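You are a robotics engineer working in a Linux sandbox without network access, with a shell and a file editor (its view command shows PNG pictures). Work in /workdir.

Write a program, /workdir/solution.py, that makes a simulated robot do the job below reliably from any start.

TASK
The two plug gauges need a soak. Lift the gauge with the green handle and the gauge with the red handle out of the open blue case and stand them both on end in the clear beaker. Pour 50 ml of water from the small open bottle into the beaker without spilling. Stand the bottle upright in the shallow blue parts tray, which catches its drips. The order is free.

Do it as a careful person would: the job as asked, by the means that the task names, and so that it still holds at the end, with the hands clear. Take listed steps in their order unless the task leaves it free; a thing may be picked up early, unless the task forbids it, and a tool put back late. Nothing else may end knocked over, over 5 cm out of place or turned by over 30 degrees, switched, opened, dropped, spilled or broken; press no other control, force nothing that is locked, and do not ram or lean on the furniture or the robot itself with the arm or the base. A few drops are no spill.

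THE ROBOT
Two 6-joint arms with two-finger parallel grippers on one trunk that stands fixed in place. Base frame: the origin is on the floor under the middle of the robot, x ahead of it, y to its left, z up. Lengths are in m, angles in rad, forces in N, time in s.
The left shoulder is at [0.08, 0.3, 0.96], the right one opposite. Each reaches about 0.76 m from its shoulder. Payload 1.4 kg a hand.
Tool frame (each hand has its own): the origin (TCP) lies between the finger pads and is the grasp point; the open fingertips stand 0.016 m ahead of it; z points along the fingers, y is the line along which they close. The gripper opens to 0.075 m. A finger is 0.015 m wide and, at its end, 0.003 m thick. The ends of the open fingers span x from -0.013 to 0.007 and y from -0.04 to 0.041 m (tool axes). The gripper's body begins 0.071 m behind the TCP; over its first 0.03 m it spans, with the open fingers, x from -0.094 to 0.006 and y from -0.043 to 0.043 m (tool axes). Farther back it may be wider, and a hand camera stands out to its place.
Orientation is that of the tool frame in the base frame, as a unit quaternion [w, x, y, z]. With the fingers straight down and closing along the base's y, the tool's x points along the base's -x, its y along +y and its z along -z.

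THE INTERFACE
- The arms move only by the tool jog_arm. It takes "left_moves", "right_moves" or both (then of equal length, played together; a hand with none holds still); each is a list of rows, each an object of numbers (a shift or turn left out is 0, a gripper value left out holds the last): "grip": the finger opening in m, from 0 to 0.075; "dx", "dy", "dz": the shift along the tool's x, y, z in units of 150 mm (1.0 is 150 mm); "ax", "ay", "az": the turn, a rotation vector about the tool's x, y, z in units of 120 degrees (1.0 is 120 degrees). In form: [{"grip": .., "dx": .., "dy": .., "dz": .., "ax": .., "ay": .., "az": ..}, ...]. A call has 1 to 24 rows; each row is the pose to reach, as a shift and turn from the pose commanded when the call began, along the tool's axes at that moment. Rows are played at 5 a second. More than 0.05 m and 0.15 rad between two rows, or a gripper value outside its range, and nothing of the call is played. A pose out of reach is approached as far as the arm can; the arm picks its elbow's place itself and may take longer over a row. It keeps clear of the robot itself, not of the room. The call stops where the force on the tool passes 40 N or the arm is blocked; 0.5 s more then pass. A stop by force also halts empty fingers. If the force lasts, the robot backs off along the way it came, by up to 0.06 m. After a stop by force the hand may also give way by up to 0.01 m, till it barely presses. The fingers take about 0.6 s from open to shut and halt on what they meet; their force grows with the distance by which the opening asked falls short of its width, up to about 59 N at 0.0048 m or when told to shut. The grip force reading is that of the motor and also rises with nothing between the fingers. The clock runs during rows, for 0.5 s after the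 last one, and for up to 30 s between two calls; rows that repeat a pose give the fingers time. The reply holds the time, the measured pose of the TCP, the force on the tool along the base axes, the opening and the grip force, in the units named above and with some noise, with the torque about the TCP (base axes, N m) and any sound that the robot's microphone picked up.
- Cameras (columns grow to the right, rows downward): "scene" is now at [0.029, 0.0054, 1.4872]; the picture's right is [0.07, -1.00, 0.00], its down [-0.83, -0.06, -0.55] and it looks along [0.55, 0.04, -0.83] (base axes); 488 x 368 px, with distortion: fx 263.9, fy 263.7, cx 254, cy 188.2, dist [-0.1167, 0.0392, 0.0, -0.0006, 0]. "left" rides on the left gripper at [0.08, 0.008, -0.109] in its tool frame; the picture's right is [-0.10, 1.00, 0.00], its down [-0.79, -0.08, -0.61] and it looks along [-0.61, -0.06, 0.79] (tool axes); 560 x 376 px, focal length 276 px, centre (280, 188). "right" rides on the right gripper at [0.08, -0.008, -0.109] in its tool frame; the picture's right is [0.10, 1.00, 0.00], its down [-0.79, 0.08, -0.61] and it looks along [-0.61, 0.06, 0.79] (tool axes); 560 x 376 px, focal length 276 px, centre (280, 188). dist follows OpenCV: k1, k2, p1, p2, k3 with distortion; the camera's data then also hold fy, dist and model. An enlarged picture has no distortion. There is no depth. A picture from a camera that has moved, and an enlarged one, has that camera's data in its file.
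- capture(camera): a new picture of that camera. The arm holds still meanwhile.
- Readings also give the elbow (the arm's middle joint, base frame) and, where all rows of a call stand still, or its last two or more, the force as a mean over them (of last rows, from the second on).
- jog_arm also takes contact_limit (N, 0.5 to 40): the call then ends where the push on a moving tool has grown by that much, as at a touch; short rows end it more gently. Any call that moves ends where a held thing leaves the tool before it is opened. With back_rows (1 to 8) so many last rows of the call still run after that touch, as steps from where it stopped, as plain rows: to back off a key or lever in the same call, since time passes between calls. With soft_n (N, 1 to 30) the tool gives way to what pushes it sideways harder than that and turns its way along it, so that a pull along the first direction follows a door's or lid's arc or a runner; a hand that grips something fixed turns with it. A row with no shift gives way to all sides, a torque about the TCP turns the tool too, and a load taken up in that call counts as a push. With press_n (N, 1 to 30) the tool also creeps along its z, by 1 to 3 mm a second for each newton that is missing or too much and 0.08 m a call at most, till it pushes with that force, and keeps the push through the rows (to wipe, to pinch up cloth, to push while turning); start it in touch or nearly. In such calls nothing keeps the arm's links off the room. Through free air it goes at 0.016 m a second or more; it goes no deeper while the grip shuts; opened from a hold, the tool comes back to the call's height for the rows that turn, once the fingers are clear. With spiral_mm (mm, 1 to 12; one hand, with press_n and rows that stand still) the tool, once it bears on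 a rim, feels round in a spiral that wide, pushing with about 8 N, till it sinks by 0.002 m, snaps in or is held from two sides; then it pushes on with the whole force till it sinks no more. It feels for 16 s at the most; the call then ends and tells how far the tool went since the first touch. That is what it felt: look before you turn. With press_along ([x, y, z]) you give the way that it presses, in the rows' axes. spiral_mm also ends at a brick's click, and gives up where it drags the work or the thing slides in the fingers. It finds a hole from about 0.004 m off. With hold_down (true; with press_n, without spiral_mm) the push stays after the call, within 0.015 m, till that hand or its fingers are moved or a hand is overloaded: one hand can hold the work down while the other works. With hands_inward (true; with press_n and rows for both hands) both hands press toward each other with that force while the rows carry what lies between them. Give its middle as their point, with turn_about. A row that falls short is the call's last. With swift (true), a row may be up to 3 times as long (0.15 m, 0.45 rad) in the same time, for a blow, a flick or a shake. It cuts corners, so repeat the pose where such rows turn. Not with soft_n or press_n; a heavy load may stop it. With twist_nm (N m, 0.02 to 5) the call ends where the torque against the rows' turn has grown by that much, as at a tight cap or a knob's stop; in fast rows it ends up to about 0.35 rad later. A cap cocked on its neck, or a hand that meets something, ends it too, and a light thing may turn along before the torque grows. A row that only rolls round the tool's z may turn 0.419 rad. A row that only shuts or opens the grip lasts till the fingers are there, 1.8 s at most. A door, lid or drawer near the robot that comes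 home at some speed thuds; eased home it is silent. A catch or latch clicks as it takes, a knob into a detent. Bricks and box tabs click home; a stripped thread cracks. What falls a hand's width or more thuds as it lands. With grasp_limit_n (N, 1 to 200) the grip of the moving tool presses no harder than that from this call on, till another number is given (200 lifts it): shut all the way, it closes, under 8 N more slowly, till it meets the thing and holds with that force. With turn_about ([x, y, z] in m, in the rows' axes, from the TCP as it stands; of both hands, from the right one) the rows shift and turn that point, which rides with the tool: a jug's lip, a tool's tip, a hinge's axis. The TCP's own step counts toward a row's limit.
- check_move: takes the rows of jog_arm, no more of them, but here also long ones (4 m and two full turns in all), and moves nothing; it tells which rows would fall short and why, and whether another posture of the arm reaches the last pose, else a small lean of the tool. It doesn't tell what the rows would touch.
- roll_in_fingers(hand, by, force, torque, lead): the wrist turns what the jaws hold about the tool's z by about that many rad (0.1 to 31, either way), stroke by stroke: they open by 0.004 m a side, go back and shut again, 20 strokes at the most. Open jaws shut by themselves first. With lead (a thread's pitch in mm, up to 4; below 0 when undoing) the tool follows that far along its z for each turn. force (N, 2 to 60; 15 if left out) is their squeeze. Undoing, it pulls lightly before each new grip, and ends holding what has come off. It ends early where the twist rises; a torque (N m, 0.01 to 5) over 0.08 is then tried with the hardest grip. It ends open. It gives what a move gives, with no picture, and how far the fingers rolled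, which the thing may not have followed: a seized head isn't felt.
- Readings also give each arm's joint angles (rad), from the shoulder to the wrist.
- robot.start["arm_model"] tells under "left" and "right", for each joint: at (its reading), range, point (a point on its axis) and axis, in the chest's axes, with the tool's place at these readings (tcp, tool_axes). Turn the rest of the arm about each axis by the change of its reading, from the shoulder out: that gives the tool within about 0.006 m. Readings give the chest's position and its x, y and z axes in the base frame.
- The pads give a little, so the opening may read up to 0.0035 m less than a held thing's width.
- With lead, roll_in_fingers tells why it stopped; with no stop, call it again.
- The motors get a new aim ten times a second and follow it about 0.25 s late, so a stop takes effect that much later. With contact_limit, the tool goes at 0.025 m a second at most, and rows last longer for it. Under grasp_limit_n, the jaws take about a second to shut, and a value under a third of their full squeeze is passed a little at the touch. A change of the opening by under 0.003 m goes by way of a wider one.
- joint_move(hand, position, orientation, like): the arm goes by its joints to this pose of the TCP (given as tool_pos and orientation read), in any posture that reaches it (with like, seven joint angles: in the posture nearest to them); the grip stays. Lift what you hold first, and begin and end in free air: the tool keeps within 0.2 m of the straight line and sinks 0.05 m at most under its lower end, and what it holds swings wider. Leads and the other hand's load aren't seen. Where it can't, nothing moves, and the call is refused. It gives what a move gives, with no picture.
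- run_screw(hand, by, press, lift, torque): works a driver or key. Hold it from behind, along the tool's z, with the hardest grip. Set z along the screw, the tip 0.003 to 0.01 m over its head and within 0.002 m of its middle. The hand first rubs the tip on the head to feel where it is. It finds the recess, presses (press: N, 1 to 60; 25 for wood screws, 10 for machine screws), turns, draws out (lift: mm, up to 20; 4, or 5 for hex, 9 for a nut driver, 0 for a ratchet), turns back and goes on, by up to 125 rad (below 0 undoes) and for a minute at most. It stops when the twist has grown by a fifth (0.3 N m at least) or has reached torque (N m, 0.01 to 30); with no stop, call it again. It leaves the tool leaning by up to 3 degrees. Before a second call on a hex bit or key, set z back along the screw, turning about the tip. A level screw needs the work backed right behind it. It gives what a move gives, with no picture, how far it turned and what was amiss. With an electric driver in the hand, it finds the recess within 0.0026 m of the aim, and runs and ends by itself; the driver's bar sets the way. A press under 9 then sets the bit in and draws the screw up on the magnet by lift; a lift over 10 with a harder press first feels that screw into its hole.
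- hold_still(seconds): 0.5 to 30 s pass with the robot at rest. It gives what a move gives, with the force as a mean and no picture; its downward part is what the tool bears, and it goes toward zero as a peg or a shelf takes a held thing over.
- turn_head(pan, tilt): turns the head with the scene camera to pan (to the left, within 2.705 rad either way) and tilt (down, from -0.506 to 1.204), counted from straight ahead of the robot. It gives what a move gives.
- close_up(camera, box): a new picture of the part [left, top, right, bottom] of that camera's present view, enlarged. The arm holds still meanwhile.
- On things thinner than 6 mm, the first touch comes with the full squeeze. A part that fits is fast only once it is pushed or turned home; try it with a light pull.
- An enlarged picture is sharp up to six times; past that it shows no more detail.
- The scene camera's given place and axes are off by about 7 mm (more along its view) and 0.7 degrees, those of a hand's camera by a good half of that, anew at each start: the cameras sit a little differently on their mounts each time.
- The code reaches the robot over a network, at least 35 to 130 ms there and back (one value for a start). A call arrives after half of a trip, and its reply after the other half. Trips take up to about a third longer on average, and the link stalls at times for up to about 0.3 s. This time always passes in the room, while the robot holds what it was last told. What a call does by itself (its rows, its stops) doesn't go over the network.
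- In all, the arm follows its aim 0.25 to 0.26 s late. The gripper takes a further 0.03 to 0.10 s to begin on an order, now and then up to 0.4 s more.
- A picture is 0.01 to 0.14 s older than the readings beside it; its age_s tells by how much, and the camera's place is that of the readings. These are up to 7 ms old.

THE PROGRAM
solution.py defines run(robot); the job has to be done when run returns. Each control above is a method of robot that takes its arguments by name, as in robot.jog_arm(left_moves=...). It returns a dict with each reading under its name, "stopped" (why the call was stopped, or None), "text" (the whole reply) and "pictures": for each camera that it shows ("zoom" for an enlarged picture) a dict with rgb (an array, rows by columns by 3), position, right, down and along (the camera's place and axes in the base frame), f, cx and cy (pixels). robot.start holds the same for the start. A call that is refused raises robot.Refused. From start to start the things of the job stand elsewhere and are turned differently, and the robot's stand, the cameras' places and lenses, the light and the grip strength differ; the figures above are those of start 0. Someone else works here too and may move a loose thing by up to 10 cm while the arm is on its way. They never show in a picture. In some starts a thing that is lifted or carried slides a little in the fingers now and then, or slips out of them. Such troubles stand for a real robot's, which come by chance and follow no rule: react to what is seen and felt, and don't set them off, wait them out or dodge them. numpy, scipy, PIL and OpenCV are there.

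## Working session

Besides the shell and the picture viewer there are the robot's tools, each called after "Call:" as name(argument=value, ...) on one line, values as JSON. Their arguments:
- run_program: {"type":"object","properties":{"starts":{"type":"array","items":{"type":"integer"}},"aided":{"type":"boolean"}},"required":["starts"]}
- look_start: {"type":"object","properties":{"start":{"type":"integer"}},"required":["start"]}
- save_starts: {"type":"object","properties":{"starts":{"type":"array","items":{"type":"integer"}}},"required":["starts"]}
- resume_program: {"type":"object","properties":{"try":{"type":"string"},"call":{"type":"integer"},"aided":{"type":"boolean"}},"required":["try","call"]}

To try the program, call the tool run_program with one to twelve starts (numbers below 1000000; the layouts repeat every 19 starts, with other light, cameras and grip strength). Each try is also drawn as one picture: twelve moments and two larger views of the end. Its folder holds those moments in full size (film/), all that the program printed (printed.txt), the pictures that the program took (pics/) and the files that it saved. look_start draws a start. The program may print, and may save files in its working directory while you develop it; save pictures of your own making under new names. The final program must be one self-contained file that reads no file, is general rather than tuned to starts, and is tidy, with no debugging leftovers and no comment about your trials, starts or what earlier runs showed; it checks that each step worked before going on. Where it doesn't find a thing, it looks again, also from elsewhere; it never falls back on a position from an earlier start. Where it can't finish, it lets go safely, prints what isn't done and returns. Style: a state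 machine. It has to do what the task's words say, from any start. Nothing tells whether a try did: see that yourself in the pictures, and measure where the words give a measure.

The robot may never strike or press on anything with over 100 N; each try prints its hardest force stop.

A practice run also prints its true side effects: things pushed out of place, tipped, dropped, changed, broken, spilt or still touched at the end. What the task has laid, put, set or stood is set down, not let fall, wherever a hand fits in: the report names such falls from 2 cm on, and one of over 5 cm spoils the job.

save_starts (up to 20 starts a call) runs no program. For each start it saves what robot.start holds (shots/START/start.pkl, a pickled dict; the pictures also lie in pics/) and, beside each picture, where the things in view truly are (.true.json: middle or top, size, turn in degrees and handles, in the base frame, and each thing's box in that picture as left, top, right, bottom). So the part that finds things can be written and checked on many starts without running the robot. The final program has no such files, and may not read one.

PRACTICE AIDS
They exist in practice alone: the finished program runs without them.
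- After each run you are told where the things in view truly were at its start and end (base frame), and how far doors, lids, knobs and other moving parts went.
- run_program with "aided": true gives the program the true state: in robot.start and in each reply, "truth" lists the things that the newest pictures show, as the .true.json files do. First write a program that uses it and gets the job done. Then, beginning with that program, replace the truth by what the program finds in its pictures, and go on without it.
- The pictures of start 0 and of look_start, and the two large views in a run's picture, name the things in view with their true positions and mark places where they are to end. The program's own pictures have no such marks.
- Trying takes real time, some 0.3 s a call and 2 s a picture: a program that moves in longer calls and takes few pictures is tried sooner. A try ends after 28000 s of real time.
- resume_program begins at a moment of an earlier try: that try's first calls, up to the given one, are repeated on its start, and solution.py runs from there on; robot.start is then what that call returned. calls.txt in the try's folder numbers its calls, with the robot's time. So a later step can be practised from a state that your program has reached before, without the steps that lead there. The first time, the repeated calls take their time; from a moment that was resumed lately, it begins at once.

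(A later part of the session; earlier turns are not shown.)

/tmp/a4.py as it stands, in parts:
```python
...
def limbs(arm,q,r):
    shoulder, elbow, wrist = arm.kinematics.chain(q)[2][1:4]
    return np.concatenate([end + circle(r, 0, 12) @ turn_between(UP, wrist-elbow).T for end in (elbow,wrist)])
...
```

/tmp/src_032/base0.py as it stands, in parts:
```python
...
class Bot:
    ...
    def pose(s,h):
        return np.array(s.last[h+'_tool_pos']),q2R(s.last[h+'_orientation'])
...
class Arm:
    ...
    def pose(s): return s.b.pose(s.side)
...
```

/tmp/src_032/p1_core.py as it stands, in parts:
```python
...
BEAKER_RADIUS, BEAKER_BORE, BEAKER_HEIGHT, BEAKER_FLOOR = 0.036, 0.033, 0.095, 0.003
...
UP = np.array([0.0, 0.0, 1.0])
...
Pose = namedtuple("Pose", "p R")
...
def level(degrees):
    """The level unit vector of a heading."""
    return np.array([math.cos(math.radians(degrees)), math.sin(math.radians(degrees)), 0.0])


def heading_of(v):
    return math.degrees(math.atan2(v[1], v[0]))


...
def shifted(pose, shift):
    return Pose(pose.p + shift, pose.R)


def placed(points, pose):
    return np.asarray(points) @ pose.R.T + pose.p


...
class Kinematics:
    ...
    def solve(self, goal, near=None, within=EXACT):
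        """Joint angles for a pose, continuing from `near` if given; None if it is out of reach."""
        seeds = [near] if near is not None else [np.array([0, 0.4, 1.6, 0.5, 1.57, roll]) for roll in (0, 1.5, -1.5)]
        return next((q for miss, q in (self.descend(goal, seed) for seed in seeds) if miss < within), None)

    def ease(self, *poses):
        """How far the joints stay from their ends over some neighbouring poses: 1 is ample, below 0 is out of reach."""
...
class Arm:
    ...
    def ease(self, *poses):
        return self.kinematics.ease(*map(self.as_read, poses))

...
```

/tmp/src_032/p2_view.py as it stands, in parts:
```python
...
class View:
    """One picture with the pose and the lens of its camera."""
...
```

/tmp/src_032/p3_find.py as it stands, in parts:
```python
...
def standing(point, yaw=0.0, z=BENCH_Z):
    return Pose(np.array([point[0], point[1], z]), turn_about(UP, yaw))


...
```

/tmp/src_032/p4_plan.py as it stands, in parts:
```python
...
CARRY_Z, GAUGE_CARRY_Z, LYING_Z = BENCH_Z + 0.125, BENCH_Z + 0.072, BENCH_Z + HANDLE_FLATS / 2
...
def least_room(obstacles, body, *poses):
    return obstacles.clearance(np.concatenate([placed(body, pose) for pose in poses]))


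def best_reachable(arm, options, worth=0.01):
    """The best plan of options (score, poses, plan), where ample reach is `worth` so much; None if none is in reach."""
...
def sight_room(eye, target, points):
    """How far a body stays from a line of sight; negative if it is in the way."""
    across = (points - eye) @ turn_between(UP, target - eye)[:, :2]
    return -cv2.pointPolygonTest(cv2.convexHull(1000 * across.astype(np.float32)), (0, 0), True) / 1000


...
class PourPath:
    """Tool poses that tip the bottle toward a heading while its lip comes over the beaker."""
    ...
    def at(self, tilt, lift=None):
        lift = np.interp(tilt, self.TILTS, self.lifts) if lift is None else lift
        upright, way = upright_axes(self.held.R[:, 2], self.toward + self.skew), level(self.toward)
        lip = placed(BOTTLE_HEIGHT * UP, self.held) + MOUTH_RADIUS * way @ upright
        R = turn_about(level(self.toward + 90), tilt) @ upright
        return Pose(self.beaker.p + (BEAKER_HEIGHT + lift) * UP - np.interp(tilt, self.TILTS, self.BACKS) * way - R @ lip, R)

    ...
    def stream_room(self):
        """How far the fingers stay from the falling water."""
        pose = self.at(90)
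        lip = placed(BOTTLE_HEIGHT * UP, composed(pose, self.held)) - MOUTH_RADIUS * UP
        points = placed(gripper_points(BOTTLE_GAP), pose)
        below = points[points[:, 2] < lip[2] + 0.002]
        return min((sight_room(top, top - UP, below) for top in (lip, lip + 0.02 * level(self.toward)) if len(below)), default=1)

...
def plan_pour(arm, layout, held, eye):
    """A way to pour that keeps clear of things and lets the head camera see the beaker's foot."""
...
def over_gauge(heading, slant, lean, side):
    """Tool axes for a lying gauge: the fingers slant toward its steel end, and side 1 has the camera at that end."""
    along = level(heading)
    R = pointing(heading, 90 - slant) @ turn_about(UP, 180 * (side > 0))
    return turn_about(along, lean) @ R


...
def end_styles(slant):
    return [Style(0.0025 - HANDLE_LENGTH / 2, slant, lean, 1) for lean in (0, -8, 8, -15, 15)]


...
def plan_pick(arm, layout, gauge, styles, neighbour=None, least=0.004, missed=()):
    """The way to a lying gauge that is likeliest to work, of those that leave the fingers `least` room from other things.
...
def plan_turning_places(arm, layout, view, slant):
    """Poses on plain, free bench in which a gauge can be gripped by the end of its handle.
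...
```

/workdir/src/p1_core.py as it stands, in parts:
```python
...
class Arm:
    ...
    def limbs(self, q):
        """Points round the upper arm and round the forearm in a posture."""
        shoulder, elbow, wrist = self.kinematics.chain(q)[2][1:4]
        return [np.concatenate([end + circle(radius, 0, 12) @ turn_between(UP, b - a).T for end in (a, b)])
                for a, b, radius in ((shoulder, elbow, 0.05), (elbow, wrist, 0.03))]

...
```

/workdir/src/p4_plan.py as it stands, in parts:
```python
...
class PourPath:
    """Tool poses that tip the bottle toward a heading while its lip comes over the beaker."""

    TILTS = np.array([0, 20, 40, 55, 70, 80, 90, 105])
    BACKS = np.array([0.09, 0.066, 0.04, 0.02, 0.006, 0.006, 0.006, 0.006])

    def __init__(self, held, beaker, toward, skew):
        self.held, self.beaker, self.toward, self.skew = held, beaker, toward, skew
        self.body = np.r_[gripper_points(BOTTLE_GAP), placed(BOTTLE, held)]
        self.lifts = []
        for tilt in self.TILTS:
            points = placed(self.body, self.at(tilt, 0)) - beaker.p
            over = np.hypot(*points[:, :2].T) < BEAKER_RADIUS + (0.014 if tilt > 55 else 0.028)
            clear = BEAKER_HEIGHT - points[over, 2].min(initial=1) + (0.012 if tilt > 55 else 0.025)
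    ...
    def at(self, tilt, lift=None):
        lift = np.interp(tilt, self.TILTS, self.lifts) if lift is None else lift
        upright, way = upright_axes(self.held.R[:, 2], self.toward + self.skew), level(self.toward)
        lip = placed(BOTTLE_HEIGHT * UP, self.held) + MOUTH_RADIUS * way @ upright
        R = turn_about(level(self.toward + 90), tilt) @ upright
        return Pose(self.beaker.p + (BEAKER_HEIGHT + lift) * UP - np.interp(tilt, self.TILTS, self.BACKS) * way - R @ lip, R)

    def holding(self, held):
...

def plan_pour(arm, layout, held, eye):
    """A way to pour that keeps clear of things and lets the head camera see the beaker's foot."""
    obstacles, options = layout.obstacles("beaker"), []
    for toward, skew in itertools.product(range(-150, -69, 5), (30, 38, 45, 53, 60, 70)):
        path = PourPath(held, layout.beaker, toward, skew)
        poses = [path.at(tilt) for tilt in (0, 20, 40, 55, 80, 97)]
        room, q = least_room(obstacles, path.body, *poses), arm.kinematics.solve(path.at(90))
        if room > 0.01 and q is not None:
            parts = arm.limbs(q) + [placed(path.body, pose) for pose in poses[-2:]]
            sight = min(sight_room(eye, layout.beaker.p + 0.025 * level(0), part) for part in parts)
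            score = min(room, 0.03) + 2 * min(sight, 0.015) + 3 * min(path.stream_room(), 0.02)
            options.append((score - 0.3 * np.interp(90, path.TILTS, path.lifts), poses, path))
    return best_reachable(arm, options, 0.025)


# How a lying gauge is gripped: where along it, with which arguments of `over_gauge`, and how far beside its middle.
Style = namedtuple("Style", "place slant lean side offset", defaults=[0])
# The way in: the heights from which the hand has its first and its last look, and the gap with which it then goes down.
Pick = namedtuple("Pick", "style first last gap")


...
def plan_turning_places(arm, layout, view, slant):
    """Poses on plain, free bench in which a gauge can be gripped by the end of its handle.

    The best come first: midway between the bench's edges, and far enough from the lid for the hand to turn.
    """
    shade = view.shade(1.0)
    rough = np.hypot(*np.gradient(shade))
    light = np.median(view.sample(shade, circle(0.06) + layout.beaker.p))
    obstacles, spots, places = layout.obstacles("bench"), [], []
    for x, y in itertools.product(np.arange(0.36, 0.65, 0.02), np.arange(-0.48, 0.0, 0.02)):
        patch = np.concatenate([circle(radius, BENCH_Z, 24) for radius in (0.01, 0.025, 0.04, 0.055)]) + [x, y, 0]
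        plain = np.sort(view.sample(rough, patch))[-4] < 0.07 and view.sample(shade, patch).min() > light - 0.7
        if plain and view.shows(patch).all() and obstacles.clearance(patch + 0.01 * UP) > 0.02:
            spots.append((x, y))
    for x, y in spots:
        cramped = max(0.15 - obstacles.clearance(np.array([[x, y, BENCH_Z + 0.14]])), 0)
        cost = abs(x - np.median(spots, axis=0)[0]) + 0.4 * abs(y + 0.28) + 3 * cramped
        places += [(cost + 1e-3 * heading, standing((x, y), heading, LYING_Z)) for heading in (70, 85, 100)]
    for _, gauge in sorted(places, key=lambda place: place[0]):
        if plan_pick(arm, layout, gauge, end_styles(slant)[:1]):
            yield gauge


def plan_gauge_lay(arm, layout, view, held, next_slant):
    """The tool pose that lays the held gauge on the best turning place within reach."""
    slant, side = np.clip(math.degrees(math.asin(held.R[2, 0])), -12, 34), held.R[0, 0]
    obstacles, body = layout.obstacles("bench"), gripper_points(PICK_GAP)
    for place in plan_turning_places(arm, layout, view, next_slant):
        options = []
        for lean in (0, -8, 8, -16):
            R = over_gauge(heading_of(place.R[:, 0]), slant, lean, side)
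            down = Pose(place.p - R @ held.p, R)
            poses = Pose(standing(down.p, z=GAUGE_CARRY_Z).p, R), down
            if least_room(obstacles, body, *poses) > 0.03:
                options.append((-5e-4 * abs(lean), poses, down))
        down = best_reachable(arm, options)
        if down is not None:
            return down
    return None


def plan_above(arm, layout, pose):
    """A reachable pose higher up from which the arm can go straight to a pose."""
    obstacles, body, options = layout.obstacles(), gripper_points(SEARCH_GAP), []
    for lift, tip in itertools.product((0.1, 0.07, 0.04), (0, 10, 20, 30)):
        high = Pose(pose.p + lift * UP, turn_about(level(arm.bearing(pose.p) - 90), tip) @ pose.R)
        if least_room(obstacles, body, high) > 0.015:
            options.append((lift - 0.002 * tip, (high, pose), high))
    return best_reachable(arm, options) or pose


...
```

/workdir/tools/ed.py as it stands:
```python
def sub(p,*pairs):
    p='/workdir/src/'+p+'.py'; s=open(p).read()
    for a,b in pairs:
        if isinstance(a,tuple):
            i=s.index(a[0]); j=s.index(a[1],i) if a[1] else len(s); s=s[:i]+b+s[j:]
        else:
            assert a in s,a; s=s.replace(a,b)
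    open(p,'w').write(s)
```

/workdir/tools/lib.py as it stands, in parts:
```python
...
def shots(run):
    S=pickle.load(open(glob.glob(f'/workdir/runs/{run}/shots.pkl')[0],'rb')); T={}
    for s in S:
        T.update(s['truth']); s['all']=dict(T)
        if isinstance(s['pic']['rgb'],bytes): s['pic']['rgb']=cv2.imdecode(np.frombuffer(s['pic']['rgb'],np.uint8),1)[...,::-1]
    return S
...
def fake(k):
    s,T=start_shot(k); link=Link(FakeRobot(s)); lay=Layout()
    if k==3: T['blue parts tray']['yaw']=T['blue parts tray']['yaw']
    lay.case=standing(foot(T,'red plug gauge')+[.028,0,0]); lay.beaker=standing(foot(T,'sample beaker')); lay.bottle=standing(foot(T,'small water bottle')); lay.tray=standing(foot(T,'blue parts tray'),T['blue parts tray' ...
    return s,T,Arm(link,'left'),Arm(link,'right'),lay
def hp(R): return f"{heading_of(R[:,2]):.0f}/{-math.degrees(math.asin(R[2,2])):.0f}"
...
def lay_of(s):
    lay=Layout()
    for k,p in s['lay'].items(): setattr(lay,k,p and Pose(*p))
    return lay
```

View /workdir/view/a.png

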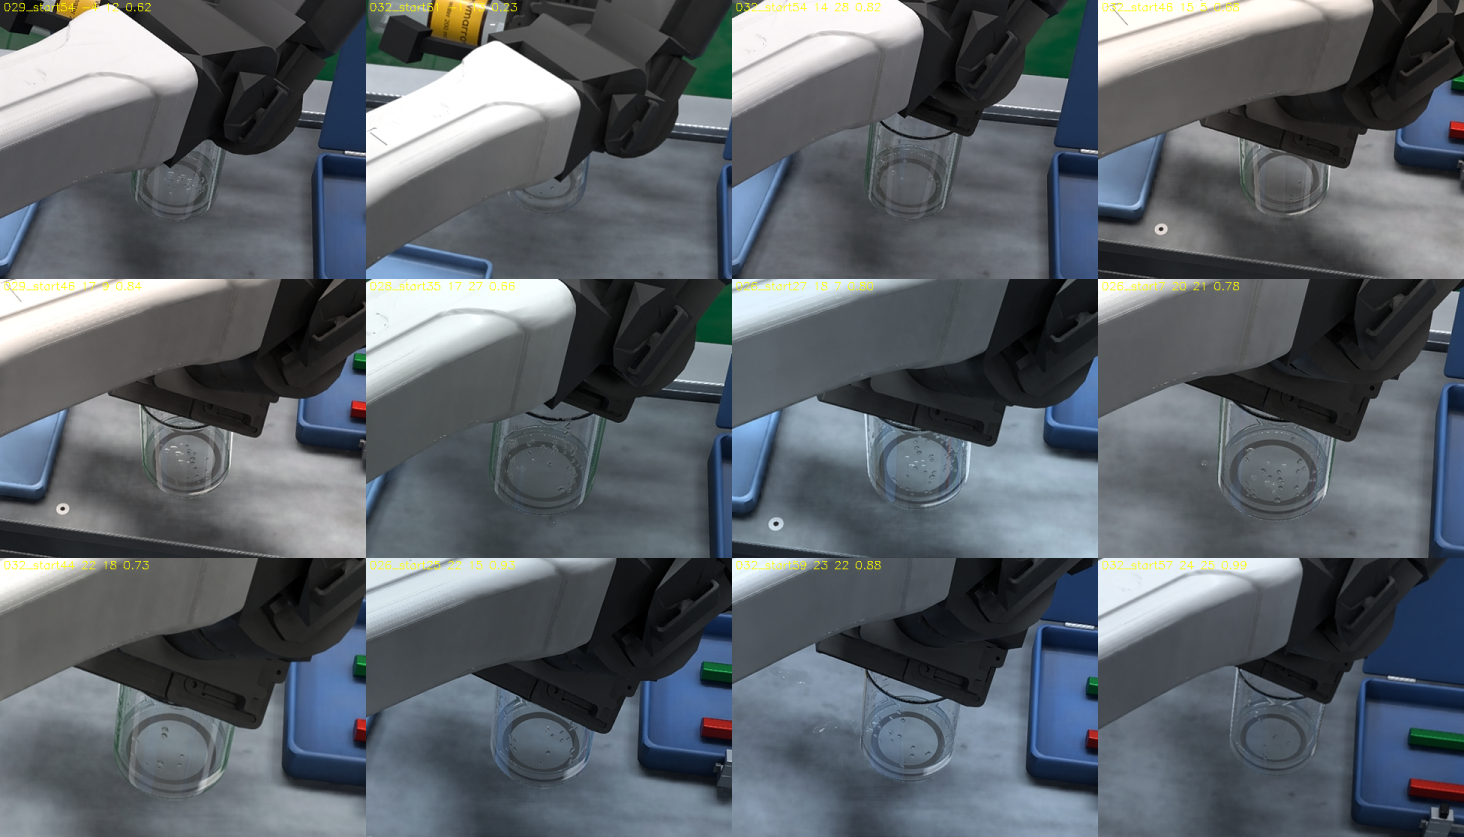

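```bash
cd /workdir && cat > /tmp/a5.py <<'E'
exec(open('/workdir/tools/lib.py').read())
for run in sys.argv[1:]:
    k=int(run.split('start')[1]); S=shots(run); s,T,arm,R,_=fake(k%19)
    i=next(i for i,x in enumerate(S) if x['tag']=='tip_bottle'); sh=S[i]; layout=lay_of(sh); held=Pose(*sh['hb']); eye=View(sh['pic']).pose.p
    obstacles, options = layout.obstacles("beaker"), []
    for toward, skew in itertools.product(range(-150, -69, 5), (30, 38, 45, 53, 60, 70)):
        path = PourPath(held, layout.beaker, toward, skew)
        poses = [path.at(tilt) for tilt in (0, 20, 40, 55, 80, 97)]
        room, q = least_room(obstacles, path.body, *poses), arm.kinematics.solve(path.at(90))
        if room > 0.01 and q is not None:
            parts = arm.limbs(q) + [placed(path.body, pose) for pose in poses[-2:]]
            ss = [sight_room(eye, layout.beaker.p + 0.025 * level(0), part) for part in parts]; sight=min(ss)
            score = min(room, 0.03) + 2 * min(sight, 0.015) + 3 * min(path.stream_room(), 0.02)- 0.3 * np.interp(90, path.TILTS, path.lifts)
            e=arm.ease(*poses)
            if e>0: options.append((score-0.025*(1-e),toward,skew,room*1000,ss[1]*1000,min(ss[2:])*1000,path.stream_room()*1000,np.interp(90, path.TILTS, path.lifts)*1000,e))
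    print(run,eye,layout.beaker.p,'score toward skew room forearm hand stream lift ease')
    for o in sorted(options,reverse=True)[:10]: print('  %.4f %d %d  %.0f | %.0f %.0f | %.0f %.0f | %.2f'%o)
E
python /tmp/a5.py 032_start61 028_start42 029_start54 032_start54
```

```text
032_start61 [0.0337 0.012  1.4936] [0.6227 0.0285 0.88  ] score toward skew room forearm hand stream lift ease
  0.0514 -100 60  74 | 0 10 | 13 32 | 0.71
  0.0496 -105 60  74 | 5 5 | 13 32 | 0.28
  0.0295 -95 60  74 | -6 13 | 13 32 | 0.33
  0.0097 -100 70  74 | -15 -11 | 7 39 | 1.00
  0.0050 -95 70  74 | -17 -9 | 7 39 | 1.00
  0.0027 -105 70  74 | -6 -15 | 7 39 | 0.74
  -0.0058 -90 70  74 | -20 -9 | 7 39 | 0.79
  -0.0188 -110 70  74 | 5 -20 | 7 39 | 0.27
028_start42 [0.0337 0.012  1.4936] [0.5998 0.0213 0.88  ] score toward skew room forearm hand stream lift ease
  0.0936 -105 53  74 | 13 15 | 19 30 | 0.65
  0.0809 -100 53  74 | 7 18 | 19 30 | 0.59
  0.0667 -100 60  74 | 2 5 | 15 36 | 1.00
  0.0633 -105 60  74 | 5 1 | 15 36 | 0.93
  0.0522 -95 60  74 | -3 8 | 15 36 | 0.76
  0.0436 -110 60  74 | 9 -4 | 15 36 | 0.55
  0.0114 -100 70  74 | -14 -17 | 9 40 | 1.00
  0.0091 -95 70  74 | -18 -15 | 9 40 | 1.00
  0.0062 -90 70  74 | -19 -15 | 9 40 | 1.00
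  0.0038 -105 70  74 | -3 -21 | 9 40 | 1.00
029_start54 [0.0337 0.0121 1.4937] [ 0.5676 -0.0064  0.88  ] score toward skew room forearm hand stream lift ease
  0.0899 -105 53  56 | 7 7 | 18 28 | 1.00
  0.0815 -110 53  56 | 12 3 | 18 28 | 1.00
  0.0755 -100 53  56 | 3 10 | 18 28 | 0.80
  0.0755 -110 45  56 | 20 18 | 11 27 | 0.57
  0.0689 -105 45  56 | 14 20 | 11 27 | 0.42
  0.0606 -115 53  56 | 16 -3 | 18 28 | 0.63
  0.0503 -100 60  56 | -7 -5 | 14 30 | 1.00
  0.0459 -105 60  56 | -4 -9 | 14 30 | 1.00
  0.0443 -95 53  56 | -4 12 | 18 28 | 0.09
  0.0426 -95 60  56 | -10 -2 | 14 30 | 0.95
032_start54 [0.0336 0.0121 1.4936] [ 0.5677 -0.0064  0.88  ] score toward skew room forearm hand stream lift ease
  0.0731 -110 45  56 | 21 19 | 11 28 | 0.59
  0.0684 -105 45  56 | 15 21 | 11 28 | 0.42
  0.0644 -105 53  56 | 9 8 | 9 30 | 1.00
  0.0558 -110 53  56 | 13 4 | 9 30 | 1.00
  0.0510 -100 53  56 | 4 11 | 9 30 | 0.80
  0.0499 -100 60  56 | -6 -5 | 14 31 | 1.00
  0.0446 -105 60  56 | -3 -9 | 14 31 | 1.00
  0.0423 -95 60  56 | -9 -2 | 14 31 | 0.95
  0.0352 -110 60  56 | 1 -13 | 14 31 | 1.00
  0.0351 -115 53  56 | 17 -2 | 9 30 | 0.64
```

```bash
cd /workdir && cat src/p2_view.py; grep -n "def fit_foot_ring" -B2 -A22 src/p3_find.py; grep -n "def band_outline" -A22 src/p3_find.py;  grep -n "def refraction" -A14 src/p3_find.py
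```

```text
# ------------------------------------------------------------------------------------------------------------ seeing

# Hue and its half width in degrees, and the least saturation.
COLOURS = {"label": (38, 13, 0.4), "faint label": (38, 15, 0.2), "red": (-5, 22, 0.27), "green": (143, 32, 0.27),
           "case": (216, 20, 0.3)}


def white_balanced(rgb):
    pixels = rgb[::4, ::4].reshape(-1, 3)
    most = pixels.max(axis=1)
    grey = pixels[(most > 60) & (most < 235) & (pixels.min(axis=1) > 0.7 * most)]
    return rgb if len(grey) < 300 else rgb / np.median(grey / grey.mean(axis=1, keepdims=True), axis=0)


class View:
    """One picture with the pose and the lens of its camera."""

    def __init__(self, picture):
        self.rgb = white_balanced(np.asarray(picture["rgb"], np.float32))
        self.size = np.array(self.rgb.shape[1::-1])
        axes = np.column_stack([picture["right"], picture["down"], picture["along"]])
        self.pose = Pose(np.array(picture["position"]), Rotation.from_matrix(axes).as_matrix())
        self.focal = np.array([picture["f"], picture.get("fy", picture["f"])], float)
        self.centre = np.array([picture["cx"], picture["cy"]]) - 0.5
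        self.dist = np.array(picture.get("dist", np.zeros(5)), float)

    def bend(self, flat):
        k1, k2, p1, p2, k3 = self.dist
        x, y = flat[..., 0], flat[..., 1]
        r2 = x * x + y * y
        scale = 1 + r2 * (k1 + r2 * (k2 + r2 * k3))
        return np.stack([x * scale + 2 * p1 * x * y + p2 * (r2 + 2 * x * x),
                         y * scale + 2 * p2 * x * y + p1 * (r2 + 2 * y * y)], axis=-1)

    def project(self, points):
        local = relative(points, self.pose)
        return self.bend(local[..., :2] / np.maximum(local[..., 2:], 1e-3)) * self.focal + self.centre

    def rays(self, pixels):
        """The directions of pixels, scaled to a depth of one."""
        bent = flat = (np.asarray(pixels, float) - self.centre) / self.focal
        for _ in range(8):
            flat = flat + bent - self.bend(flat)
        return np.concatenate([flat, np.ones_like(flat[..., :1])], axis=-1) @ self.pose.R.T

    def at_height(self, pixels, z):
        rays = self.rays(pixels)
        return self.pose.p + rays * (z - self.pose.p[2]) / rays[..., 2:]

    def shows(self, points, margin=0):
        pixels = self.project(points)
        return ((pixels >= margin) & (pixels <= self.size - 1 - margin)).all(axis=-1)

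    def pixel_size(self, point):
        return relative(point, self.pose)[2] / self.focal[0]

    def sample(self, image, points):
        return ndimage.map_coordinates(image, np.moveaxis(self.project(points)[..., ::-1], -1, 0), order=1, mode="nearest")

    def box_round(self, points):
        """The box for a close-up that shows all the points."""
        pixels = self.project(points)
        low, high = pixels.min(axis=0), pixels.max(axis=0)
        half = self.size / 2 * np.clip(((high - low) / self.size).max(), 1 / 6, 1)
        middle = np.clip((low + high) / 2, half, self.size - half)
        return [int(v) for v in (*(middle - half), *(middle + half))]

    def mask(self, *bodies):
        """The pixels that convex bodies cover."""
        mask = np.zeros(self.rgb.shape[:2], np.uint8)
        for points in bodies:
            ahead = np.linalg.norm(points - self.pose.p, axis=1) < 2 * relative(points, self.pose)[:, 2]
            if ahead.any():
                cv2.fillConvexPoly(mask, cv2.convexHull(np.rint(self.project(points[ahead])).astype(np.int32)), 1)
        return mask > 0

    def shade(self, blur=0.7):
        """The logarithm of the brightness, so that differences are contrasts."""
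        return cv2.GaussianBlur(np.log(self.rgb.mean(axis=2) + 8), (0, 0), blur)

    def dark_lines(self, widest):
        """The contrast of dark lines that are at most so many pixels wide."""
        width = 2 * int(widest / 2) + 3
        return np.minimum(cv2.morphologyEx(self.shade(0.5), cv2.MORPH_BLACKHAT, np.ones((width, width))), 0.3)

    def paint(self, colour):
        """How surely each pixel has one of the job's colours, from 0 to 1."""
        hue, sat, value = cv2.split(cv2.cvtColor(cv2.GaussianBlur(self.rgb, (0, 0), 0.6), cv2.COLOR_RGB2HSV))
        middle, width, least = COLOURS[colour]
        off = np.abs((hue - middle + 180) % 360 - 180)
        return np.clip(np.minimum.reduce([(width - off) / 12, (sat - least) / 0.2, (value - 22) / 16]) + 0.5, 0, 1)


class Camera:
    """The head's camera, or that of an arm's hand."""

    def __init__(self, link, name, arm=None):
        self.link, self.name, self.arm = link, name, arm
        self.misfit = np.zeros(3)
        self.wide = None

    def view(self, picture):
        view = View(picture)
        if self.arm is not None:
            view.pose = composed(self.arm.pose, shifted(seen_from(self.arm.read_pose, view.pose), self.misfit))
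        return view

    def look(self):
        self.wide = self.view(self.link.call("capture", camera=self.name)["pictures"][self.name])
        return self.wide

    def close_up(self, points):
        """An enlarged picture of some points; the camera must not have moved since its last look."""
        return self.view(self.link.call("close_up", camera=self.name, box=self.wide.box_round(points))["pictures"]["zoom"])


def likeness(before, now, region, hidden, play):
    """How alike the edges in a region of two views are, shifted by up to `play` pixels; 1 if too few of them show."""
    old, new = (np.dstack(np.gradient(view.shade())) for view in (before, now))
    seen = region & ~hidden
    if (old[seen] ** 2).sum() < 0.25 * (old[region] ** 2).sum() or not seen.any():
        return 1.0
    return max(unit(old[seen].ravel()) @ unit(np.roll(new, shift, (0, 1))[seen].ravel())
               for shift in itertools.product(range(-play, play + 1), repeat=2))


Fit = namedtuple("Fit", "pose share")


def blobs(mask, close=1):
    """The pixels of each patch of a mask, largest first."""
    labels, count = ndimage.label(cv2.morphologyEx(mask.astype(np.uint8), cv2.MORPH_CLOSE, np.ones((close, close))))
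    patches = ndimage.value_indices(labels, ignore_value=0).values()
    return sorted((np.column_stack(p[::-1]).astype(np.float32) for p in patches if len(p[0]) > 12), key=len, reverse=True)


def traced(view, pose, loop, count=80):
    """Evenly spread points of a model's closed loop, with their outward normals in the picture."""
    loop = np.r_[loop, loop[:1]]
    pixels = view.project(placed(loop, pose))
    sides = np.diff(pixels, axis=0)
    run = np.r_[0, np.cumsum(np.linalg.norm(sides, axis=1))]
    marks = (np.arange(count) + 0.5) / count * run[-1]
    normals = sides[np.searchsorted(run, marks) - 1] @ [[0, -1], [1, 0]]
    normals *= math.copysign(1, cv2.contourArea(pixels.astype(np.float32), oriented=True))
    points = np.column_stack([np.interp(marks, run, c) for c in loop.T])
    return np.c_[points, normals / np.linalg.norm(normals, axis=1, keepdims=True)]


def silhouette(*parts):
    """The outline of convex parts."""
    def outline(view, pose):
        hulls = [cv2.convexHull(view.project(placed(part, pose)).astype(np.float32), returnPoints=False) for part in parts]
        return np.concatenate([traced(view, pose, part[hull.ravel()]) for part, hull in zip(parts, hulls)])
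    return outline


def tamed(misses):
    """Misses with the large ones made small, so that they can't rule a fit."""
    return np.sign(misses) * np.sqrt(np.log1p(misses ** 2))


def fit_outline(view, image, outline, pose, spread, reaches, least=0.25):
    """Move a model from `pose` till its outline lies where the image falls off by at least `least`.

    `spread` is how far it may shift along and turn about its own axes, `reaches` are the search widths in pixels, and
    the result's share is the part of the outline that was met.
    """
    spread, change, share = np.array(spread, float), np.zeros(6), 0.0

    def moved(c):
        return Pose(pose.p + pose.R @ (c * spread)[:3], pose.R @ turn((c * spread)[3:]))

    for reach in reaches:
        points, normals = np.hsplit(outline(view, moved(change)), [3])
        pixels = view.project(placed(points, moved(change)))
        steps = np.arange(-reach - 3, reach + 3.1, 0.25)
        strips = pixels[:, None] + normals[:, None] * steps[:, None]
        values = ndimage.map_coordinates(image, [strips[..., 1], strips[..., 0]], order=1, mode="nearest")
        fall = -14 * ndimage.gaussian_filter1d(values, 4, axis=1, order=1, mode="nearest")
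        fall[:, np.abs(steps) > reach] = 0
        best = np.argmax(fall * (1 - 0.4 * np.abs(steps) / reach), axis=1)
        peak = np.maximum(fall - 0.6 * fall[np.arange(len(best)), best, None], 0) * (np.abs(steps - steps[best, None]) < 2.5)
        offset = peak @ steps / np.maximum(peak.sum(axis=1), 1e-9)
        met = (fall.max(axis=1) > least) & view.shows(placed(points, moved(change)), 2)
        if met.sum() < 10:
            return Fit(moved(change), 0.0)
        edges, scale = pixels + normals * offset[:, None], max(reach / 4, 0.5)

        def misses(c):
            return ((view.project(placed(points[met], moved(c))) - edges[met]) * normals[met]).sum(axis=1)

        change = least_squares(lambda c: np.r_[tamed(misses(c) / scale), c], change, max_nfev=15).x
        share = (np.abs(misses(change)) < 2 * scale).sum() / len(points)
    return Fit(moved(change), share)
288-
289-
290:def fit_foot_ring(view, guess):
291-    """The foot ring as it seems to lie, without its near side, which water may hide."""
292-    return fit_outline(view, -view.shade(), band_outline(FOOT_RING, 125), guess, (0.004, 0.004, 0, 0, 0, 0), (9, 5, 3, 3), 0.08)
293-
294-
295-def spot_near_beaker(view, guess, band, widest, degrees):
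296-    """The guess swung about a hand's camera, by some degrees at most, till a band of the beaker meets the picture's."""
297-    angles = np.radians(np.linspace(-degrees, degrees, 111))
298-    swings = Rotation.from_rotvec([view.pose.R @ (a, b, 0) for a in angles for b in angles]).as_matrix()
299-    eye = view.pose.p
300-    scores = ring_scores(view, band, lambda points: eye + (placed(points, guess) - eye) @ swings.transpose(0, 2, 1), widest)
301-    swing = swings[np.argmax(scores)]
302-    return Pose(eye + swing @ (guess.p - eye), swing @ guess.R)
303-
304-
305-def fit_near_rim(view, guess):
306-    """The beaker in the view of a hand that looks at its mouth from the side."""
307-    dark = view.dark_lines(0.003 / view.pixel_size(guess.p))
308-    return fit_outline(view, dark, rim_outline(0.0008), guess, (0.015, 0.015, 0.015, 0.04, 0.04, 0.2), (20, 10, 6, 4, 4), 0.1)
309-
310-
311-def fit_near_foot(view, guess):
312-    """The dry beaker in a hand's view. Seen flatly through the glass, its foot ring seems a little smaller."""
223:def band_outline(band, arc=180):
224-    """The outline of a level band, within some degrees of its side that is far from the camera."""
225-    inner, outer, height = band
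226-
227-    def outline(view, pose):
228-        marks = np.concatenate([traced(view, pose, circle(radius, height, 120), 60) * [1, 1, 1, side, side]
229-                                for radius, side in ((inner, -1), (outer, 1))])
230-        away = unit(-relative(view.pose.p, pose)[:2])
231-        return marks[marks[:, :2] @ away >= np.hypot(*marks[:, :2].T) * math.cos(math.radians(arc))]
232-    return outline
233-
234-
235-def rim_outline(width):
236-    """The outline of the dark line of some width that runs along the beaker's rim and spout."""
237-    spout = SPOUT_LENGTH * np.clip(1 - np.abs((np.arange(0, 360, 3) + 180) % 360 - 180) / SPOUT_ARC, 0, 1) ** 1.5
238-    line = circle(np.mean(RIM[:2]) + spout, RIM[2], 120)
239-
240-    def outline(view, pose):
241-        marks = traced(view, pose, line, 60)
242-        across = width / 2 * marks[:, 3:] @ view.pose.R[:, :2].T @ pose.R
243-        return np.concatenate([np.c_[marks[:, :3] + side * across, side * marks[:, 3:]] for side in (-1, 1)])
244-    return outline
245-
282:def refraction(view, beaker):
283-    """How far the beaker's foot ring seems to shift, away from the camera, for each ml of water."""
284-    sight = unit(beaker.p - view.pose.p)
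285-    sine = math.hypot(*sight[:2])
286-    slope = math.tan(math.asin(sine)) - math.tan(math.asin(sine / WATER_INDEX))
287-    return unit(sight * [1, 1, 0]) * slope * 1e-6 / (math.pi * BEAKER_BORE ** 2)
288-
289-
290-def fit_foot_ring(view, guess):
291-    """The foot ring as it seems to lie, without its near side, which water may hide."""
292-    return fit_outline(view, -view.shade(), band_outline(FOOT_RING, 125), guess, (0.004, 0.004, 0, 0, 0, 0), (9, 5, 3, 3), 0.08)
293-
294-
295-def spot_near_beaker(view, guess, band, widest, degrees):
296-    """The guess swung about a hand's camera, by some degrees at most, till a band of the beaker meets the picture's."""
```

```bash
cd /workdir && cat > /tmp/e1.py <<'E'
exec(open('/workdir/tools/ed.py').read())
sub('p1_core',("(elbow, wrist, 0.03))]","(elbow, wrist, 0.04))]"))
sub('p4_plan',(('def plan_pour(','# How a lying gauge is gripped'),'''def plan_pour(arm, layout, held, eye):
    """A way to pour that keeps clear of things and lets the head camera see the beaker's foot, if need be from higher up."""
    obstacles, options = layout.obstacles("beaker"), []
    for toward, skew in itertools.product(range(-150, -69, 5), (30, 38, 45, 49, 53, 57, 61, 70)):
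        for rise in (0, 0.01, 0.02):
            path = PourPath(held, shifted(layout.beaker, rise * UP), toward, skew)
            poses = [path.at(tilt) for tilt in (0, 20, 40, 55, 80, 97)]
            room, q = least_room(obstacles, path.body, *poses), arm.kinematics.solve(path.at(90))
            if room < 0.01 or q is None:
                break
            parts = arm.limbs(q) + [placed(path.body, pose) for pose in poses[-2:]]
            sight = min(sight_room(eye, layout.beaker.p + 0.025 * level(0), part) for part in parts)
            score = min(room, 0.03) + np.interp(sight, (-0.1, 0, 0.01), (-0.5, 0, 0.02)) + 3 * min(path.stream_room(), 0.02)
            options.append((score - 0.3 * np.interp(90, path.TILTS, path.lifts) - 1.8 * rise, poses, path))
            if sight > 0:
                break
    return best_reachable(arm, options, 0.025)


'''),
('''    for _, gauge in sorted(places, key=lambda place: place[0]):
        if plan_pick(arm, layout, gauge, end_styles(slant)[:1]):
            yield gauge
''','''    places.sort(key=lambda place: place[0])
    for styles in (end_styles(slant)[:1], end_styles(slant)[1:]):
        yield from (gauge for _, gauge in places if plan_pick(arm, layout, gauge, styles))
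'''),
(('    for place in plan_turning_places(arm, layout, view, next_slant):','def plan_above'),'''    for needed in (0.025, 0.012):
        for place in plan_turning_places(arm, layout, view, next_slant):
            options = []
            for lean in (0, -8, 8, -16):
                R = over_gauge(heading_of(place.R[:, 0]), slant, lean, side)
                down = Pose(place.p - R @ held.p, R)
                poses = Pose(standing(down.p, z=GAUGE_CARRY_Z).p, R), down
                if least_room(obstacles, body, *poses) > needed:
                    options.append((-5e-4 * abs(lean), poses, down))
            down = best_reachable(arm, options)
            if down is not None:
                return down
    return None


'''))
E
python /tmp/e1.py; cat > /tmp/a6.py <<'E'
exec(open('/workdir/tools/lib.py').read())
for run in sorted(glob.glob('/workdir/runs/02[89]_start*')+glob.glob('/workdir/runs/032_start*')):
    run=os.path.basename(run)
    k=int(run.split('start')[1]); S=shots(run); s,T,arm,R,_=fake(k%19)
    i=next(i for i,x in enumerate(S) if x['tag']=='tip_bottle'); sh=S[i]; layout=lay_of(sh); held=Pose(*sh['hb']); eye=View(sh['pic']).pose.p
    old=[l for l in open(f'/workdir/runs/{run}/log.txt') if 'plan_pour' in l][0].split()[3:5]
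    t=time.process_time(); path=plan_pour(arm,layout,held,eye); t=time.process_time()-t
    poses = [path.at(tilt) for tilt in (0, 20, 40, 55, 80, 97)]
    ss=[sight_room(eye, layout.beaker.p + 0.025 * level(0), part)*1000 for part in arm.limbs(arm.kinematics.solve(path.at(90))) + [placed(path.body, pose) for pose in poses[-2:]]]
    print(run,k%19,old,path.toward,path.skew,f'rise {path.beaker.p[2]-.88:.3f} fore {ss[1]:.0f} hand {min(ss[2:]):.0f} stream {path.stream_room()*1000:.0f} lift {np.interp(90, path.TILTS, path.lifts)*1000:.0f} ease {arm.ease(*poses):.2f} t {t:.1f}')
E
python /tmp/a6.py
```

```text
028_start33 14 ['-110', '38'] -110 38 rise 0.000 fore 21 hand 16 stream 15 lift 25 ease 0.99 t 4.1
028_start34 15 ['-110', '38'] -110 38 rise 0.000 fore 25 hand 15 stream 17 lift 25 ease 1.00 t 4.2
028_start35 16 ['-110', '45'] -110 45 rise 0.000 fore 9 hand 21 stream 7 lift 31 ease 0.72 t 4.1
028_start36 17 ['-105', '38'] -100 49 rise 0.000 fore 5 hand 8 stream 24 lift 26 ease 1.00 t 4.1
028_start37 18 ['-100', '45'] -105 45 rise 0.000 fore 16 hand 13 stream 22 lift 25 ease 1.00 t 3.9
028_start38 0 ['-110', '38'] -110 38 rise 0.000 fore 23 hand 15 stream 17 lift 25 ease 1.00 t 4.2
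028_start39 1 ['-100', '30'] -95 38 rise 0.000 fore 11 hand 9 stream 28 lift 25 ease 1.00 t 4.6
028_start40 2 ['-100', '30'] -110 30 rise 0.000 fore 35 hand 11 stream 37 lift 25 ease 1.00 t 4.6
028_start41 3 ['-95', '30'] -95 30 rise 0.000 fore 26 hand 7 stream 38 lift 25 ease 1.00 t 4.9
028_start42 4 ['-105', '53'] -105 53 rise 0.000 fore 3 hand 15 stream 19 lift 30 ease 0.65 t 3.7
028_start43 5 ['-90', '30'] -90 30 rise 0.000 fore 30 hand 9 stream 18 lift 25 ease 1.00 t 4.8
028_start47 9 ['-145', '60'] -145 61 rise 0.000 fore 105 hand 6 stream 21 lift 32 ease 0.73 t 5.3
029_start33 14 ['-110', '38'] -110 38 rise 0.000 fore 21 hand 16 stream 14 lift 25 ease 0.99 t 4.3
029_start44 6 ['-105', '30'] -110 30 rise 0.000 fore 24 hand 13 stream 18 lift 25 ease 1.00 t 5.3
029_start45 7 ['-105', '30'] -105 30 rise 0.000 fore 30 hand 17 stream 18 lift 25 ease 1.00 t 5.2
029_start46 8 ['-100', '30'] -100 30 rise 0.000 fore 15 hand 6 stream 12 lift 25 ease 1.00 t 6.3
029_start48 10 ['-100', '38'] -100 38 rise 0.000 fore 27 hand 24 stream 5 lift 33 ease 1.00 t 4.9
029_start49 11 ['-110', '38'] -110 45 rise 0.000 fore 26 hand 10 stream 31 lift 25 ease 1.00 t 4.6
029_start50 12 ['-105', '30'] -105 30 rise 0.000 fore 21 hand 11 stream 34 lift 25 ease 1.00 t 5.4
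029_start51 13 ['-100', '45'] -100 45 rise 0.000 fore 33 hand 19 stream 29 lift 25 ease 1.00 t 4.5
029_start52 14 ['-105', '38'] -110 38 rise 0.000 fore 19 hand 13 stream 13 lift 26 ease 1.00 t 5.2
029_start53 15 ['-110', '38'] -105 45 rise 0.000 fore 16 hand 11 stream 30 lift 25 ease 1.00 t 4.8
029_start54 16 ['-105', '53'] -110 49 rise 0.000 fore 7 hand 12 stream 20 lift 28 ease 0.86 t 4.5
029_start55 17 ['-105', '38'] -105 38 rise 0.000 fore 34 hand 18 stream 38 lift 25 ease 1.00 t 4.3
032_start44 6 ['-105', '30'] -110 30 rise 0.000 fore 21 hand 11 stream 16 lift 25 ease 1.00 t 5.1
032_start46 8 ['-100', '30'] -100 30 rise 0.000 fore 17 hand 5 stream 15 lift 25 ease 1.00 t 5.4
032_start53 15 ['-110', '38'] -105 45 rise 0.000 fore 16 hand 11 stream 20 lift 25 ease 1.00 t 3.9
032_start54 16 ['-110', '45'] -110 49 rise 0.000 fore 8 hand 13 stream 10 lift 29 ease 0.86 t 4.3
032_start56 18 ['-105', '45'] -105 45 rise 0.000 fore 15 hand 15 stream 20 lift 26 ease 1.00 t 3.9
032_start57 0 ['-110', '38'] -110 45 rise 0.000 fore 16 hand 12 stream 16 lift 25 ease 1.00 t 4.1
032_start58 1 ['-95', '30'] -100 30 rise 0.000 fore 24 hand 10 stream 17 lift 25 ease 1.00 t 4.7
032_start59 2 ['-105', '30'] -110 30 rise 0.000 fore 34 hand 13 stream 33 lift 25 ease 1.00 t 4.9
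032_start60 3 ['-95', '30'] -95 30 rise 0.000 fore 22 hand 4 stream 18 lift 25 ease 1.00 t 5.7
032_start61 4 ['-100', '60'] -100 57 rise 0.000 fore -7 hand 17 stream 14 lift 31 ease 0.50 t 4.1
032_start62 5 ['-90', '30'] -90 30 rise 0.000 fore 32 hand 11 stream 18 lift 25 ease 1.00 t 4.8
032_start64 7 ['-105', '30'] -105 30 rise 0.000 fore 28 hand 17 stream 18 lift 25 ease 0.88 t 4.8
```

```bash
cd /workdir && cat > /tmp/a7.py <<'E'
exec(open('/workdir/tools/lib.py').read())
run='032_start61'
k=int(run.split('start')[1]); S=shots(run); s,T,arm,R,_=fake(k%19)
i=next(i for i,x in enumerate(S) if x['tag']=='tip_bottle'); sh=S[i]; layout=lay_of(sh); held=Pose(*sh['hb']); eye=View(sh['pic']).pose.p
print(arm.kinematics.low,arm.kinematics.high,hp(held.R.T), held.p)
for tw,sk,rise,dx in ((-100,57,0,0),(-100,57,.01,0),(-105,53,0,0),(-105,53,0,-.011),(-105,57,0,0)):
    path=PourPath(held,shifted(layout.beaker,np.array([dx,0,rise])),tw,sk); q=None; print(tw,sk,rise,dx)
    for t in (0,20,40,55,70,80,90,97):
        q=arm.kinematics.solve(path.at(t),q); print('   ',t,q)
E
python /tmp/a7.py
for r in runs/02[89]_start* runs/032_start*; do python - $r <<'E'
import sys,re,numpy as np
L=open(sys.argv[1]+'/log.txt').read().split('\n')
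w=np.zeros(2)
for l in L:
    if 'fit_near_bottle' in l and 'None' not in l:
        v=np.array(re.findall(r'\[([^\]]*)\]',l)[1].split(),float)[:2]
        w=w+v
    if '== grip_bottle' in l: w=np.zeros(2)
    if 'learn_error' in l:
        a=re.findall(r'\[([^\]]*)\]',l); print(sys.argv[1][5:],'-way',-w.round(0),'error',a[1],'scene',a[3]); break
E
done
```

```text
[-2.5831 -1.5359  0.0349 -1.5359  0.0349 -2.0595] [3.0194 2.0595 3.0543 1.5359 3.1067 2.0595] -16/28 [ 0.0765 -0.0014  0.0417]
-100 57 0 0
    0 [ 0.1709  0.748   0.6753  0.7135  1.0659 -0.2982]
    20 [ 0.2732  0.7808  0.6492  0.8101  1.3519 -0.5388]
    40 [ 0.39    0.8234  0.6596  0.8243  1.6638 -0.7268]
    55 [ 0.4785  0.9116  0.5613  0.8752  1.902  -0.853 ]
    70 [ 0.5512  0.9711  0.5831  0.824   2.1289 -0.9873]
    80 [ 0.5799  0.9965  0.6026  0.7796  2.2654 -1.0995]
    90 [ 0.6053  1.0181  0.6274  0.7158  2.3977 -1.2276]
    97 [ 0.6209  1.0374  0.6029  0.6912  2.4861 -1.3339]
-100 57 0.01 0
    0 [ 0.1709  0.7914  0.5534  0.792   1.0659 -0.2982]
    20 [ 0.2732  0.8262  0.523   0.8909  1.3519 -0.5388]
    40 [ 0.39    0.8628  0.5444  0.9003  1.6638 -0.7267]
    55 [ 0.4785  0.9666  0.4137  0.9674  1.902  -0.8531]
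    70 [ 0.5512  1.0084  0.4705  0.8987  2.1288 -0.9876]
    80 [ 0.5799  1.0277  0.5016  0.8498  2.2654 -1.0992]
    90 [ 0.6053  1.038   0.5492  0.7733  2.3974 -1.2283]
    97 [ 0.6209  1.0612  0.5165  0.7536  2.4861 -1.334 ]
-105 53 0 0
    0 None
    20 None
    40 None
    55 None
    70 [ 0.529   0.9953  0.5073  0.8915  2.0222 -1.0823]
    80 [ 0.5611  0.9994  0.5672  0.8249  2.167  -1.1862]
    90 [ 0.5899  0.9999  0.6392  0.7316  2.307  -1.306 ]
    97 [ 0.6078  1.0141  0.6238  0.7046  2.4014 -1.4031]
-105 53 0 -0.011
    0 None
    20 [ 0.2461  0.9026  0.3972  0.998   1.2132 -0.6586]
    40 [ 0.3664  0.8502  0.5815  0.9173  1.5395 -0.8344]
    55 [ 0.4603  0.8828  0.585   0.9095  1.7896 -0.9501]
    70 [ 0.5397  0.8996  0.6863  0.8121  2.0294 -1.0735]
    80 [ 0.5721  0.9146  0.7254  0.7565  2.1744 -1.1768]
    90 [ 0.6014  0.9282  0.7711  0.6795  2.3152 -1.2943]
    97 [ 0.6195  0.9413  0.7585  0.6517  2.4097 -1.3909]
-105 57 0 0
    0 None
    20 [ 0.2539  0.9203  0.3845  0.9528  1.2689 -0.6079]
    40 [ 0.3705  0.8572  0.5988  0.8474  1.5847 -0.7985]
    55 [ 0.4607  0.8851  0.6152  0.8261  1.8263 -0.9289]
    70 [ 0.5361  0.8984  0.7277  0.7098  2.0564 -1.0712]
    80 [ 0.5662  0.9096  0.7762  0.6379  2.1936 -1.1893]
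    90 [ 0.593   0.9204  0.8247  0.547   2.3251 -1.3248]
    97 [ 0.6095  0.9275  0.8265  0.499   2.412  -1.436 ]
028_start33 -way [-5. 33.] error  9.2 -1.7  4.9 scene 9.3 5.2 0. 
028_start34 -way [-19. -18.] error  -6.2 -11.4  11.1 scene -2.  -0.8  0. 
028_start35 -way [-25. -21.] error   4.   -4.4 -13.2 scene  3.1 -8.1  0. 
028_start36 -way [-14.  -5.] error -4.8 -4.1 -4.5 scene -6.8 -4.8  0. 
028_start37 -way [-22.   4.] error -9.5 -1.  -2.6 scene -10.5   1.5   0. 
028_start38 -way [-24.  23.] error  -4.1   8.5 -10.5 scene -6.1  7.5  0. 
028_start39 -way [  2. -25.] error   3.1 -19.9  -0.  scene   4.7 -13.8   0. 
028_start40 -way [ 6. 14.] error  7.3  4.2 -8.9 scene  4.4 -2.1  0. 
028_start41 -way [-18.  21.] error  3.8  8.3 -2.6 scene 2.4 8.4 0. 
028_start42 -way [-32.  -8.] error -13.5 -11.    0.5 scene -11.6  -6.4   0. 
028_start43 -way [-37. -26.] error  -3.9 -13.9 -12.9 scene  -8.2 -10.4   0. 
028_start47 -way [-11. -28.] error   3.5   2.7 -13.8 scene  1.6 -1.5  0. 
029_start33 -way [-3. 32.] error  7.8 -5.9  4.4 scene 9.2 5.4 0. 
029_start44 -way [ 3. 22.] error  7.4 -0.6  1.2 scene 5.4 3.5 0. 
029_start45 -way [-23.  20.] error  -5.5   5.9 -12.1 scene -10.1   9.6   0. 
029_start46 -way [-27.  11.] error  1.4  7.3 -9.1 scene -0.7  0.8  0. 
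029_start48 -way [-64. -12.] error -14.2  11.  -13.4 scene -17.2   5.7   0. 
029_start49 -way [14.  9.] error 10.1 -6.6  4.5 scene 12.   0.7  0. 
029_start50 -way [-23.  -5.] error -5.9 -4.9  1.  scene -3.6 -4.2  0. 
029_start51 -way [-36.  -7.] error -11.5  -3.   10.6 scene -8.4 -1.4  0. 
029_start52 -way [-42.  14.] error -20.1  -5.7   6.  scene -19.7   1.8   0. 
029_start53 -way [  4. -37.] error   3.3 -17.   10.3 scene  7.7 -7.   0. 
029_start54 -way [-3. 15.] error 16.7  8.6 -9.9 scene 15.   4.1  0. 
029_start55 -way [-3. 20.] error 10.5  7.5 -4.7 scene 8.9 6.1 0. 
032_start44 -way [ 2. 23.] error  7.3 -0.5  1.1 scene 5.2 3.4 0. 
032_start46 -way [-27.  11.] error -2.6  4.6  8.3 scene -0.8  0.7  0. 
032_start53 -way [  3. -39.] error   3.5 -17.5  10.6 scene  7.7 -7.1  0. 
032_start54 -way [-2. 14.] error  13.3   5.6 -10.3 scene 15.1  4.1  0. 
032_start56 -way [-16.  17.] error -1.   0.1 -3.1 scene -1.4  3.2  0. 
032_start57 -way [16. 16.] error 15.5  5.5 -9.1 scene 12.9  1.8  0. 
032_start58 -way [-45.  17.] error -12.7  -4.4  -9.2 scene -14.9   2.3   0. 
032_start59 -way [41. 36.] error  23.1  12.1 -11.1 scene 19.4  6.5  0. 
032_start60 -way [-36.   7.] error  -6.3   1.2 -10.4 scene -10.8   1.8   0. 
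032_start61 -way [12. 10.] error 11.4 -2.7  0.2 scene 11.2  0.8  0. 
032_start62 -way [-12. -12.] error  1.7 -4.1 -2.  scene  1.4 -2.2  0. 
032_start64 -way [-41.  -8.] error  -7.8  -0.8 -10.4 scene -9.3  0.8  0. 
```

```bash
cd /workdir && cat > /tmp/e2.py <<'E'
exec(open('/workdir/tools/ed.py').read())
sub('p4_plan',('''    BACKS = np.array([0.09, 0.066, 0.04, 0.02, 0.006, 0.006, 0.006, 0.006])
''','''    BACKS = np.array([0.09, 0.066, 0.04, 0.02, 0.006, 0.006, 0.006, 0.006])  # how far the lip is short of the middle
    PULLS = np.array([0.04, 0.028, 0.016, 0.008, 0, 0, 0, 0])  # and how far it is nearer to the robot, to spare reach
'''),
('''        return Pose(self.beaker.p + (BEAKER_HEIGHT + lift) * UP - np.interp(tilt, self.TILTS, self.BACKS) * way - R @ lip, R)
''','''        short = np.interp(tilt, self.TILTS, self.BACKS) * way + np.interp(tilt, self.TILTS, self.PULLS) * level(0)
        return Pose(self.beaker.p + (BEAKER_HEIGHT + lift) * UP - short - R @ lip, R)
'''))
E
python /tmp/e2.py; python /tmp/a6.py | awk '{print $1,$2,$3,$4,$5,$6,$8,$10,$12,$14,$16,$18}' | column -t
```

```text
bash: column: command not found
```

```bash
cd /workdir && python /tmp/a6.py | grep -E "start(33|35|36|42|47|48|54|57|61|64|60) "
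```

```text
028_start33 14 ['-110', '38'] -115 38 rise 0.000 fore 25 hand 13 stream 15 lift 25 ease 1.00 t 4.4
028_start35 16 ['-110', '45'] -115 49 rise 0.000 fore 10 hand 10 stream 6 lift 31 ease 1.00 t 4.3
028_start36 17 ['-105', '38'] -110 38 rise 0.000 fore 25 hand 15 stream 17 lift 25 ease 1.00 t 4.6
028_start42 4 ['-105', '53'] -110 53 rise 0.000 fore 8 hand 10 stream 19 lift 30 ease 0.93 t 3.6
028_start47 9 ['-145', '60'] -150 61 rise 0.000 fore 110 hand 10 stream 21 lift 32 ease 0.73 t 5.5
029_start33 14 ['-110', '38'] -110 38 rise 0.000 fore 21 hand 16 stream 14 lift 25 ease 1.00 t 4.4
029_start48 10 ['-100', '38'] -105 38 rise 0.000 fore 31 hand 20 stream 5 lift 33 ease 1.00 t 4.4
029_start54 16 ['-105', '53'] -115 49 rise 0.000 fore 12 hand 7 stream 20 lift 28 ease 1.00 t 3.9
032_start54 16 ['-110', '45'] -110 45 rise 0.000 fore 12 hand 19 stream 11 lift 28 ease 0.81 t 4.0
032_start57 0 ['-110', '38'] -115 38 rise 0.000 fore 27 hand 15 stream 17 lift 25 ease 0.92 t 4.1
032_start60 3 ['-95', '30'] -95 30 rise 0.000 fore 22 hand 4 stream 18 lift 25 ease 1.00 t 5.1
032_start61 4 ['-100', '60'] -110 53 rise 0.000 fore 7 hand 16 stream 16 lift 29 ease 0.37 t 3.6
032_start64 7 ['-105', '30'] -110 30 rise 0.000 fore 32 hand 15 stream 18 lift 25 ease 1.00 t 4.2
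```

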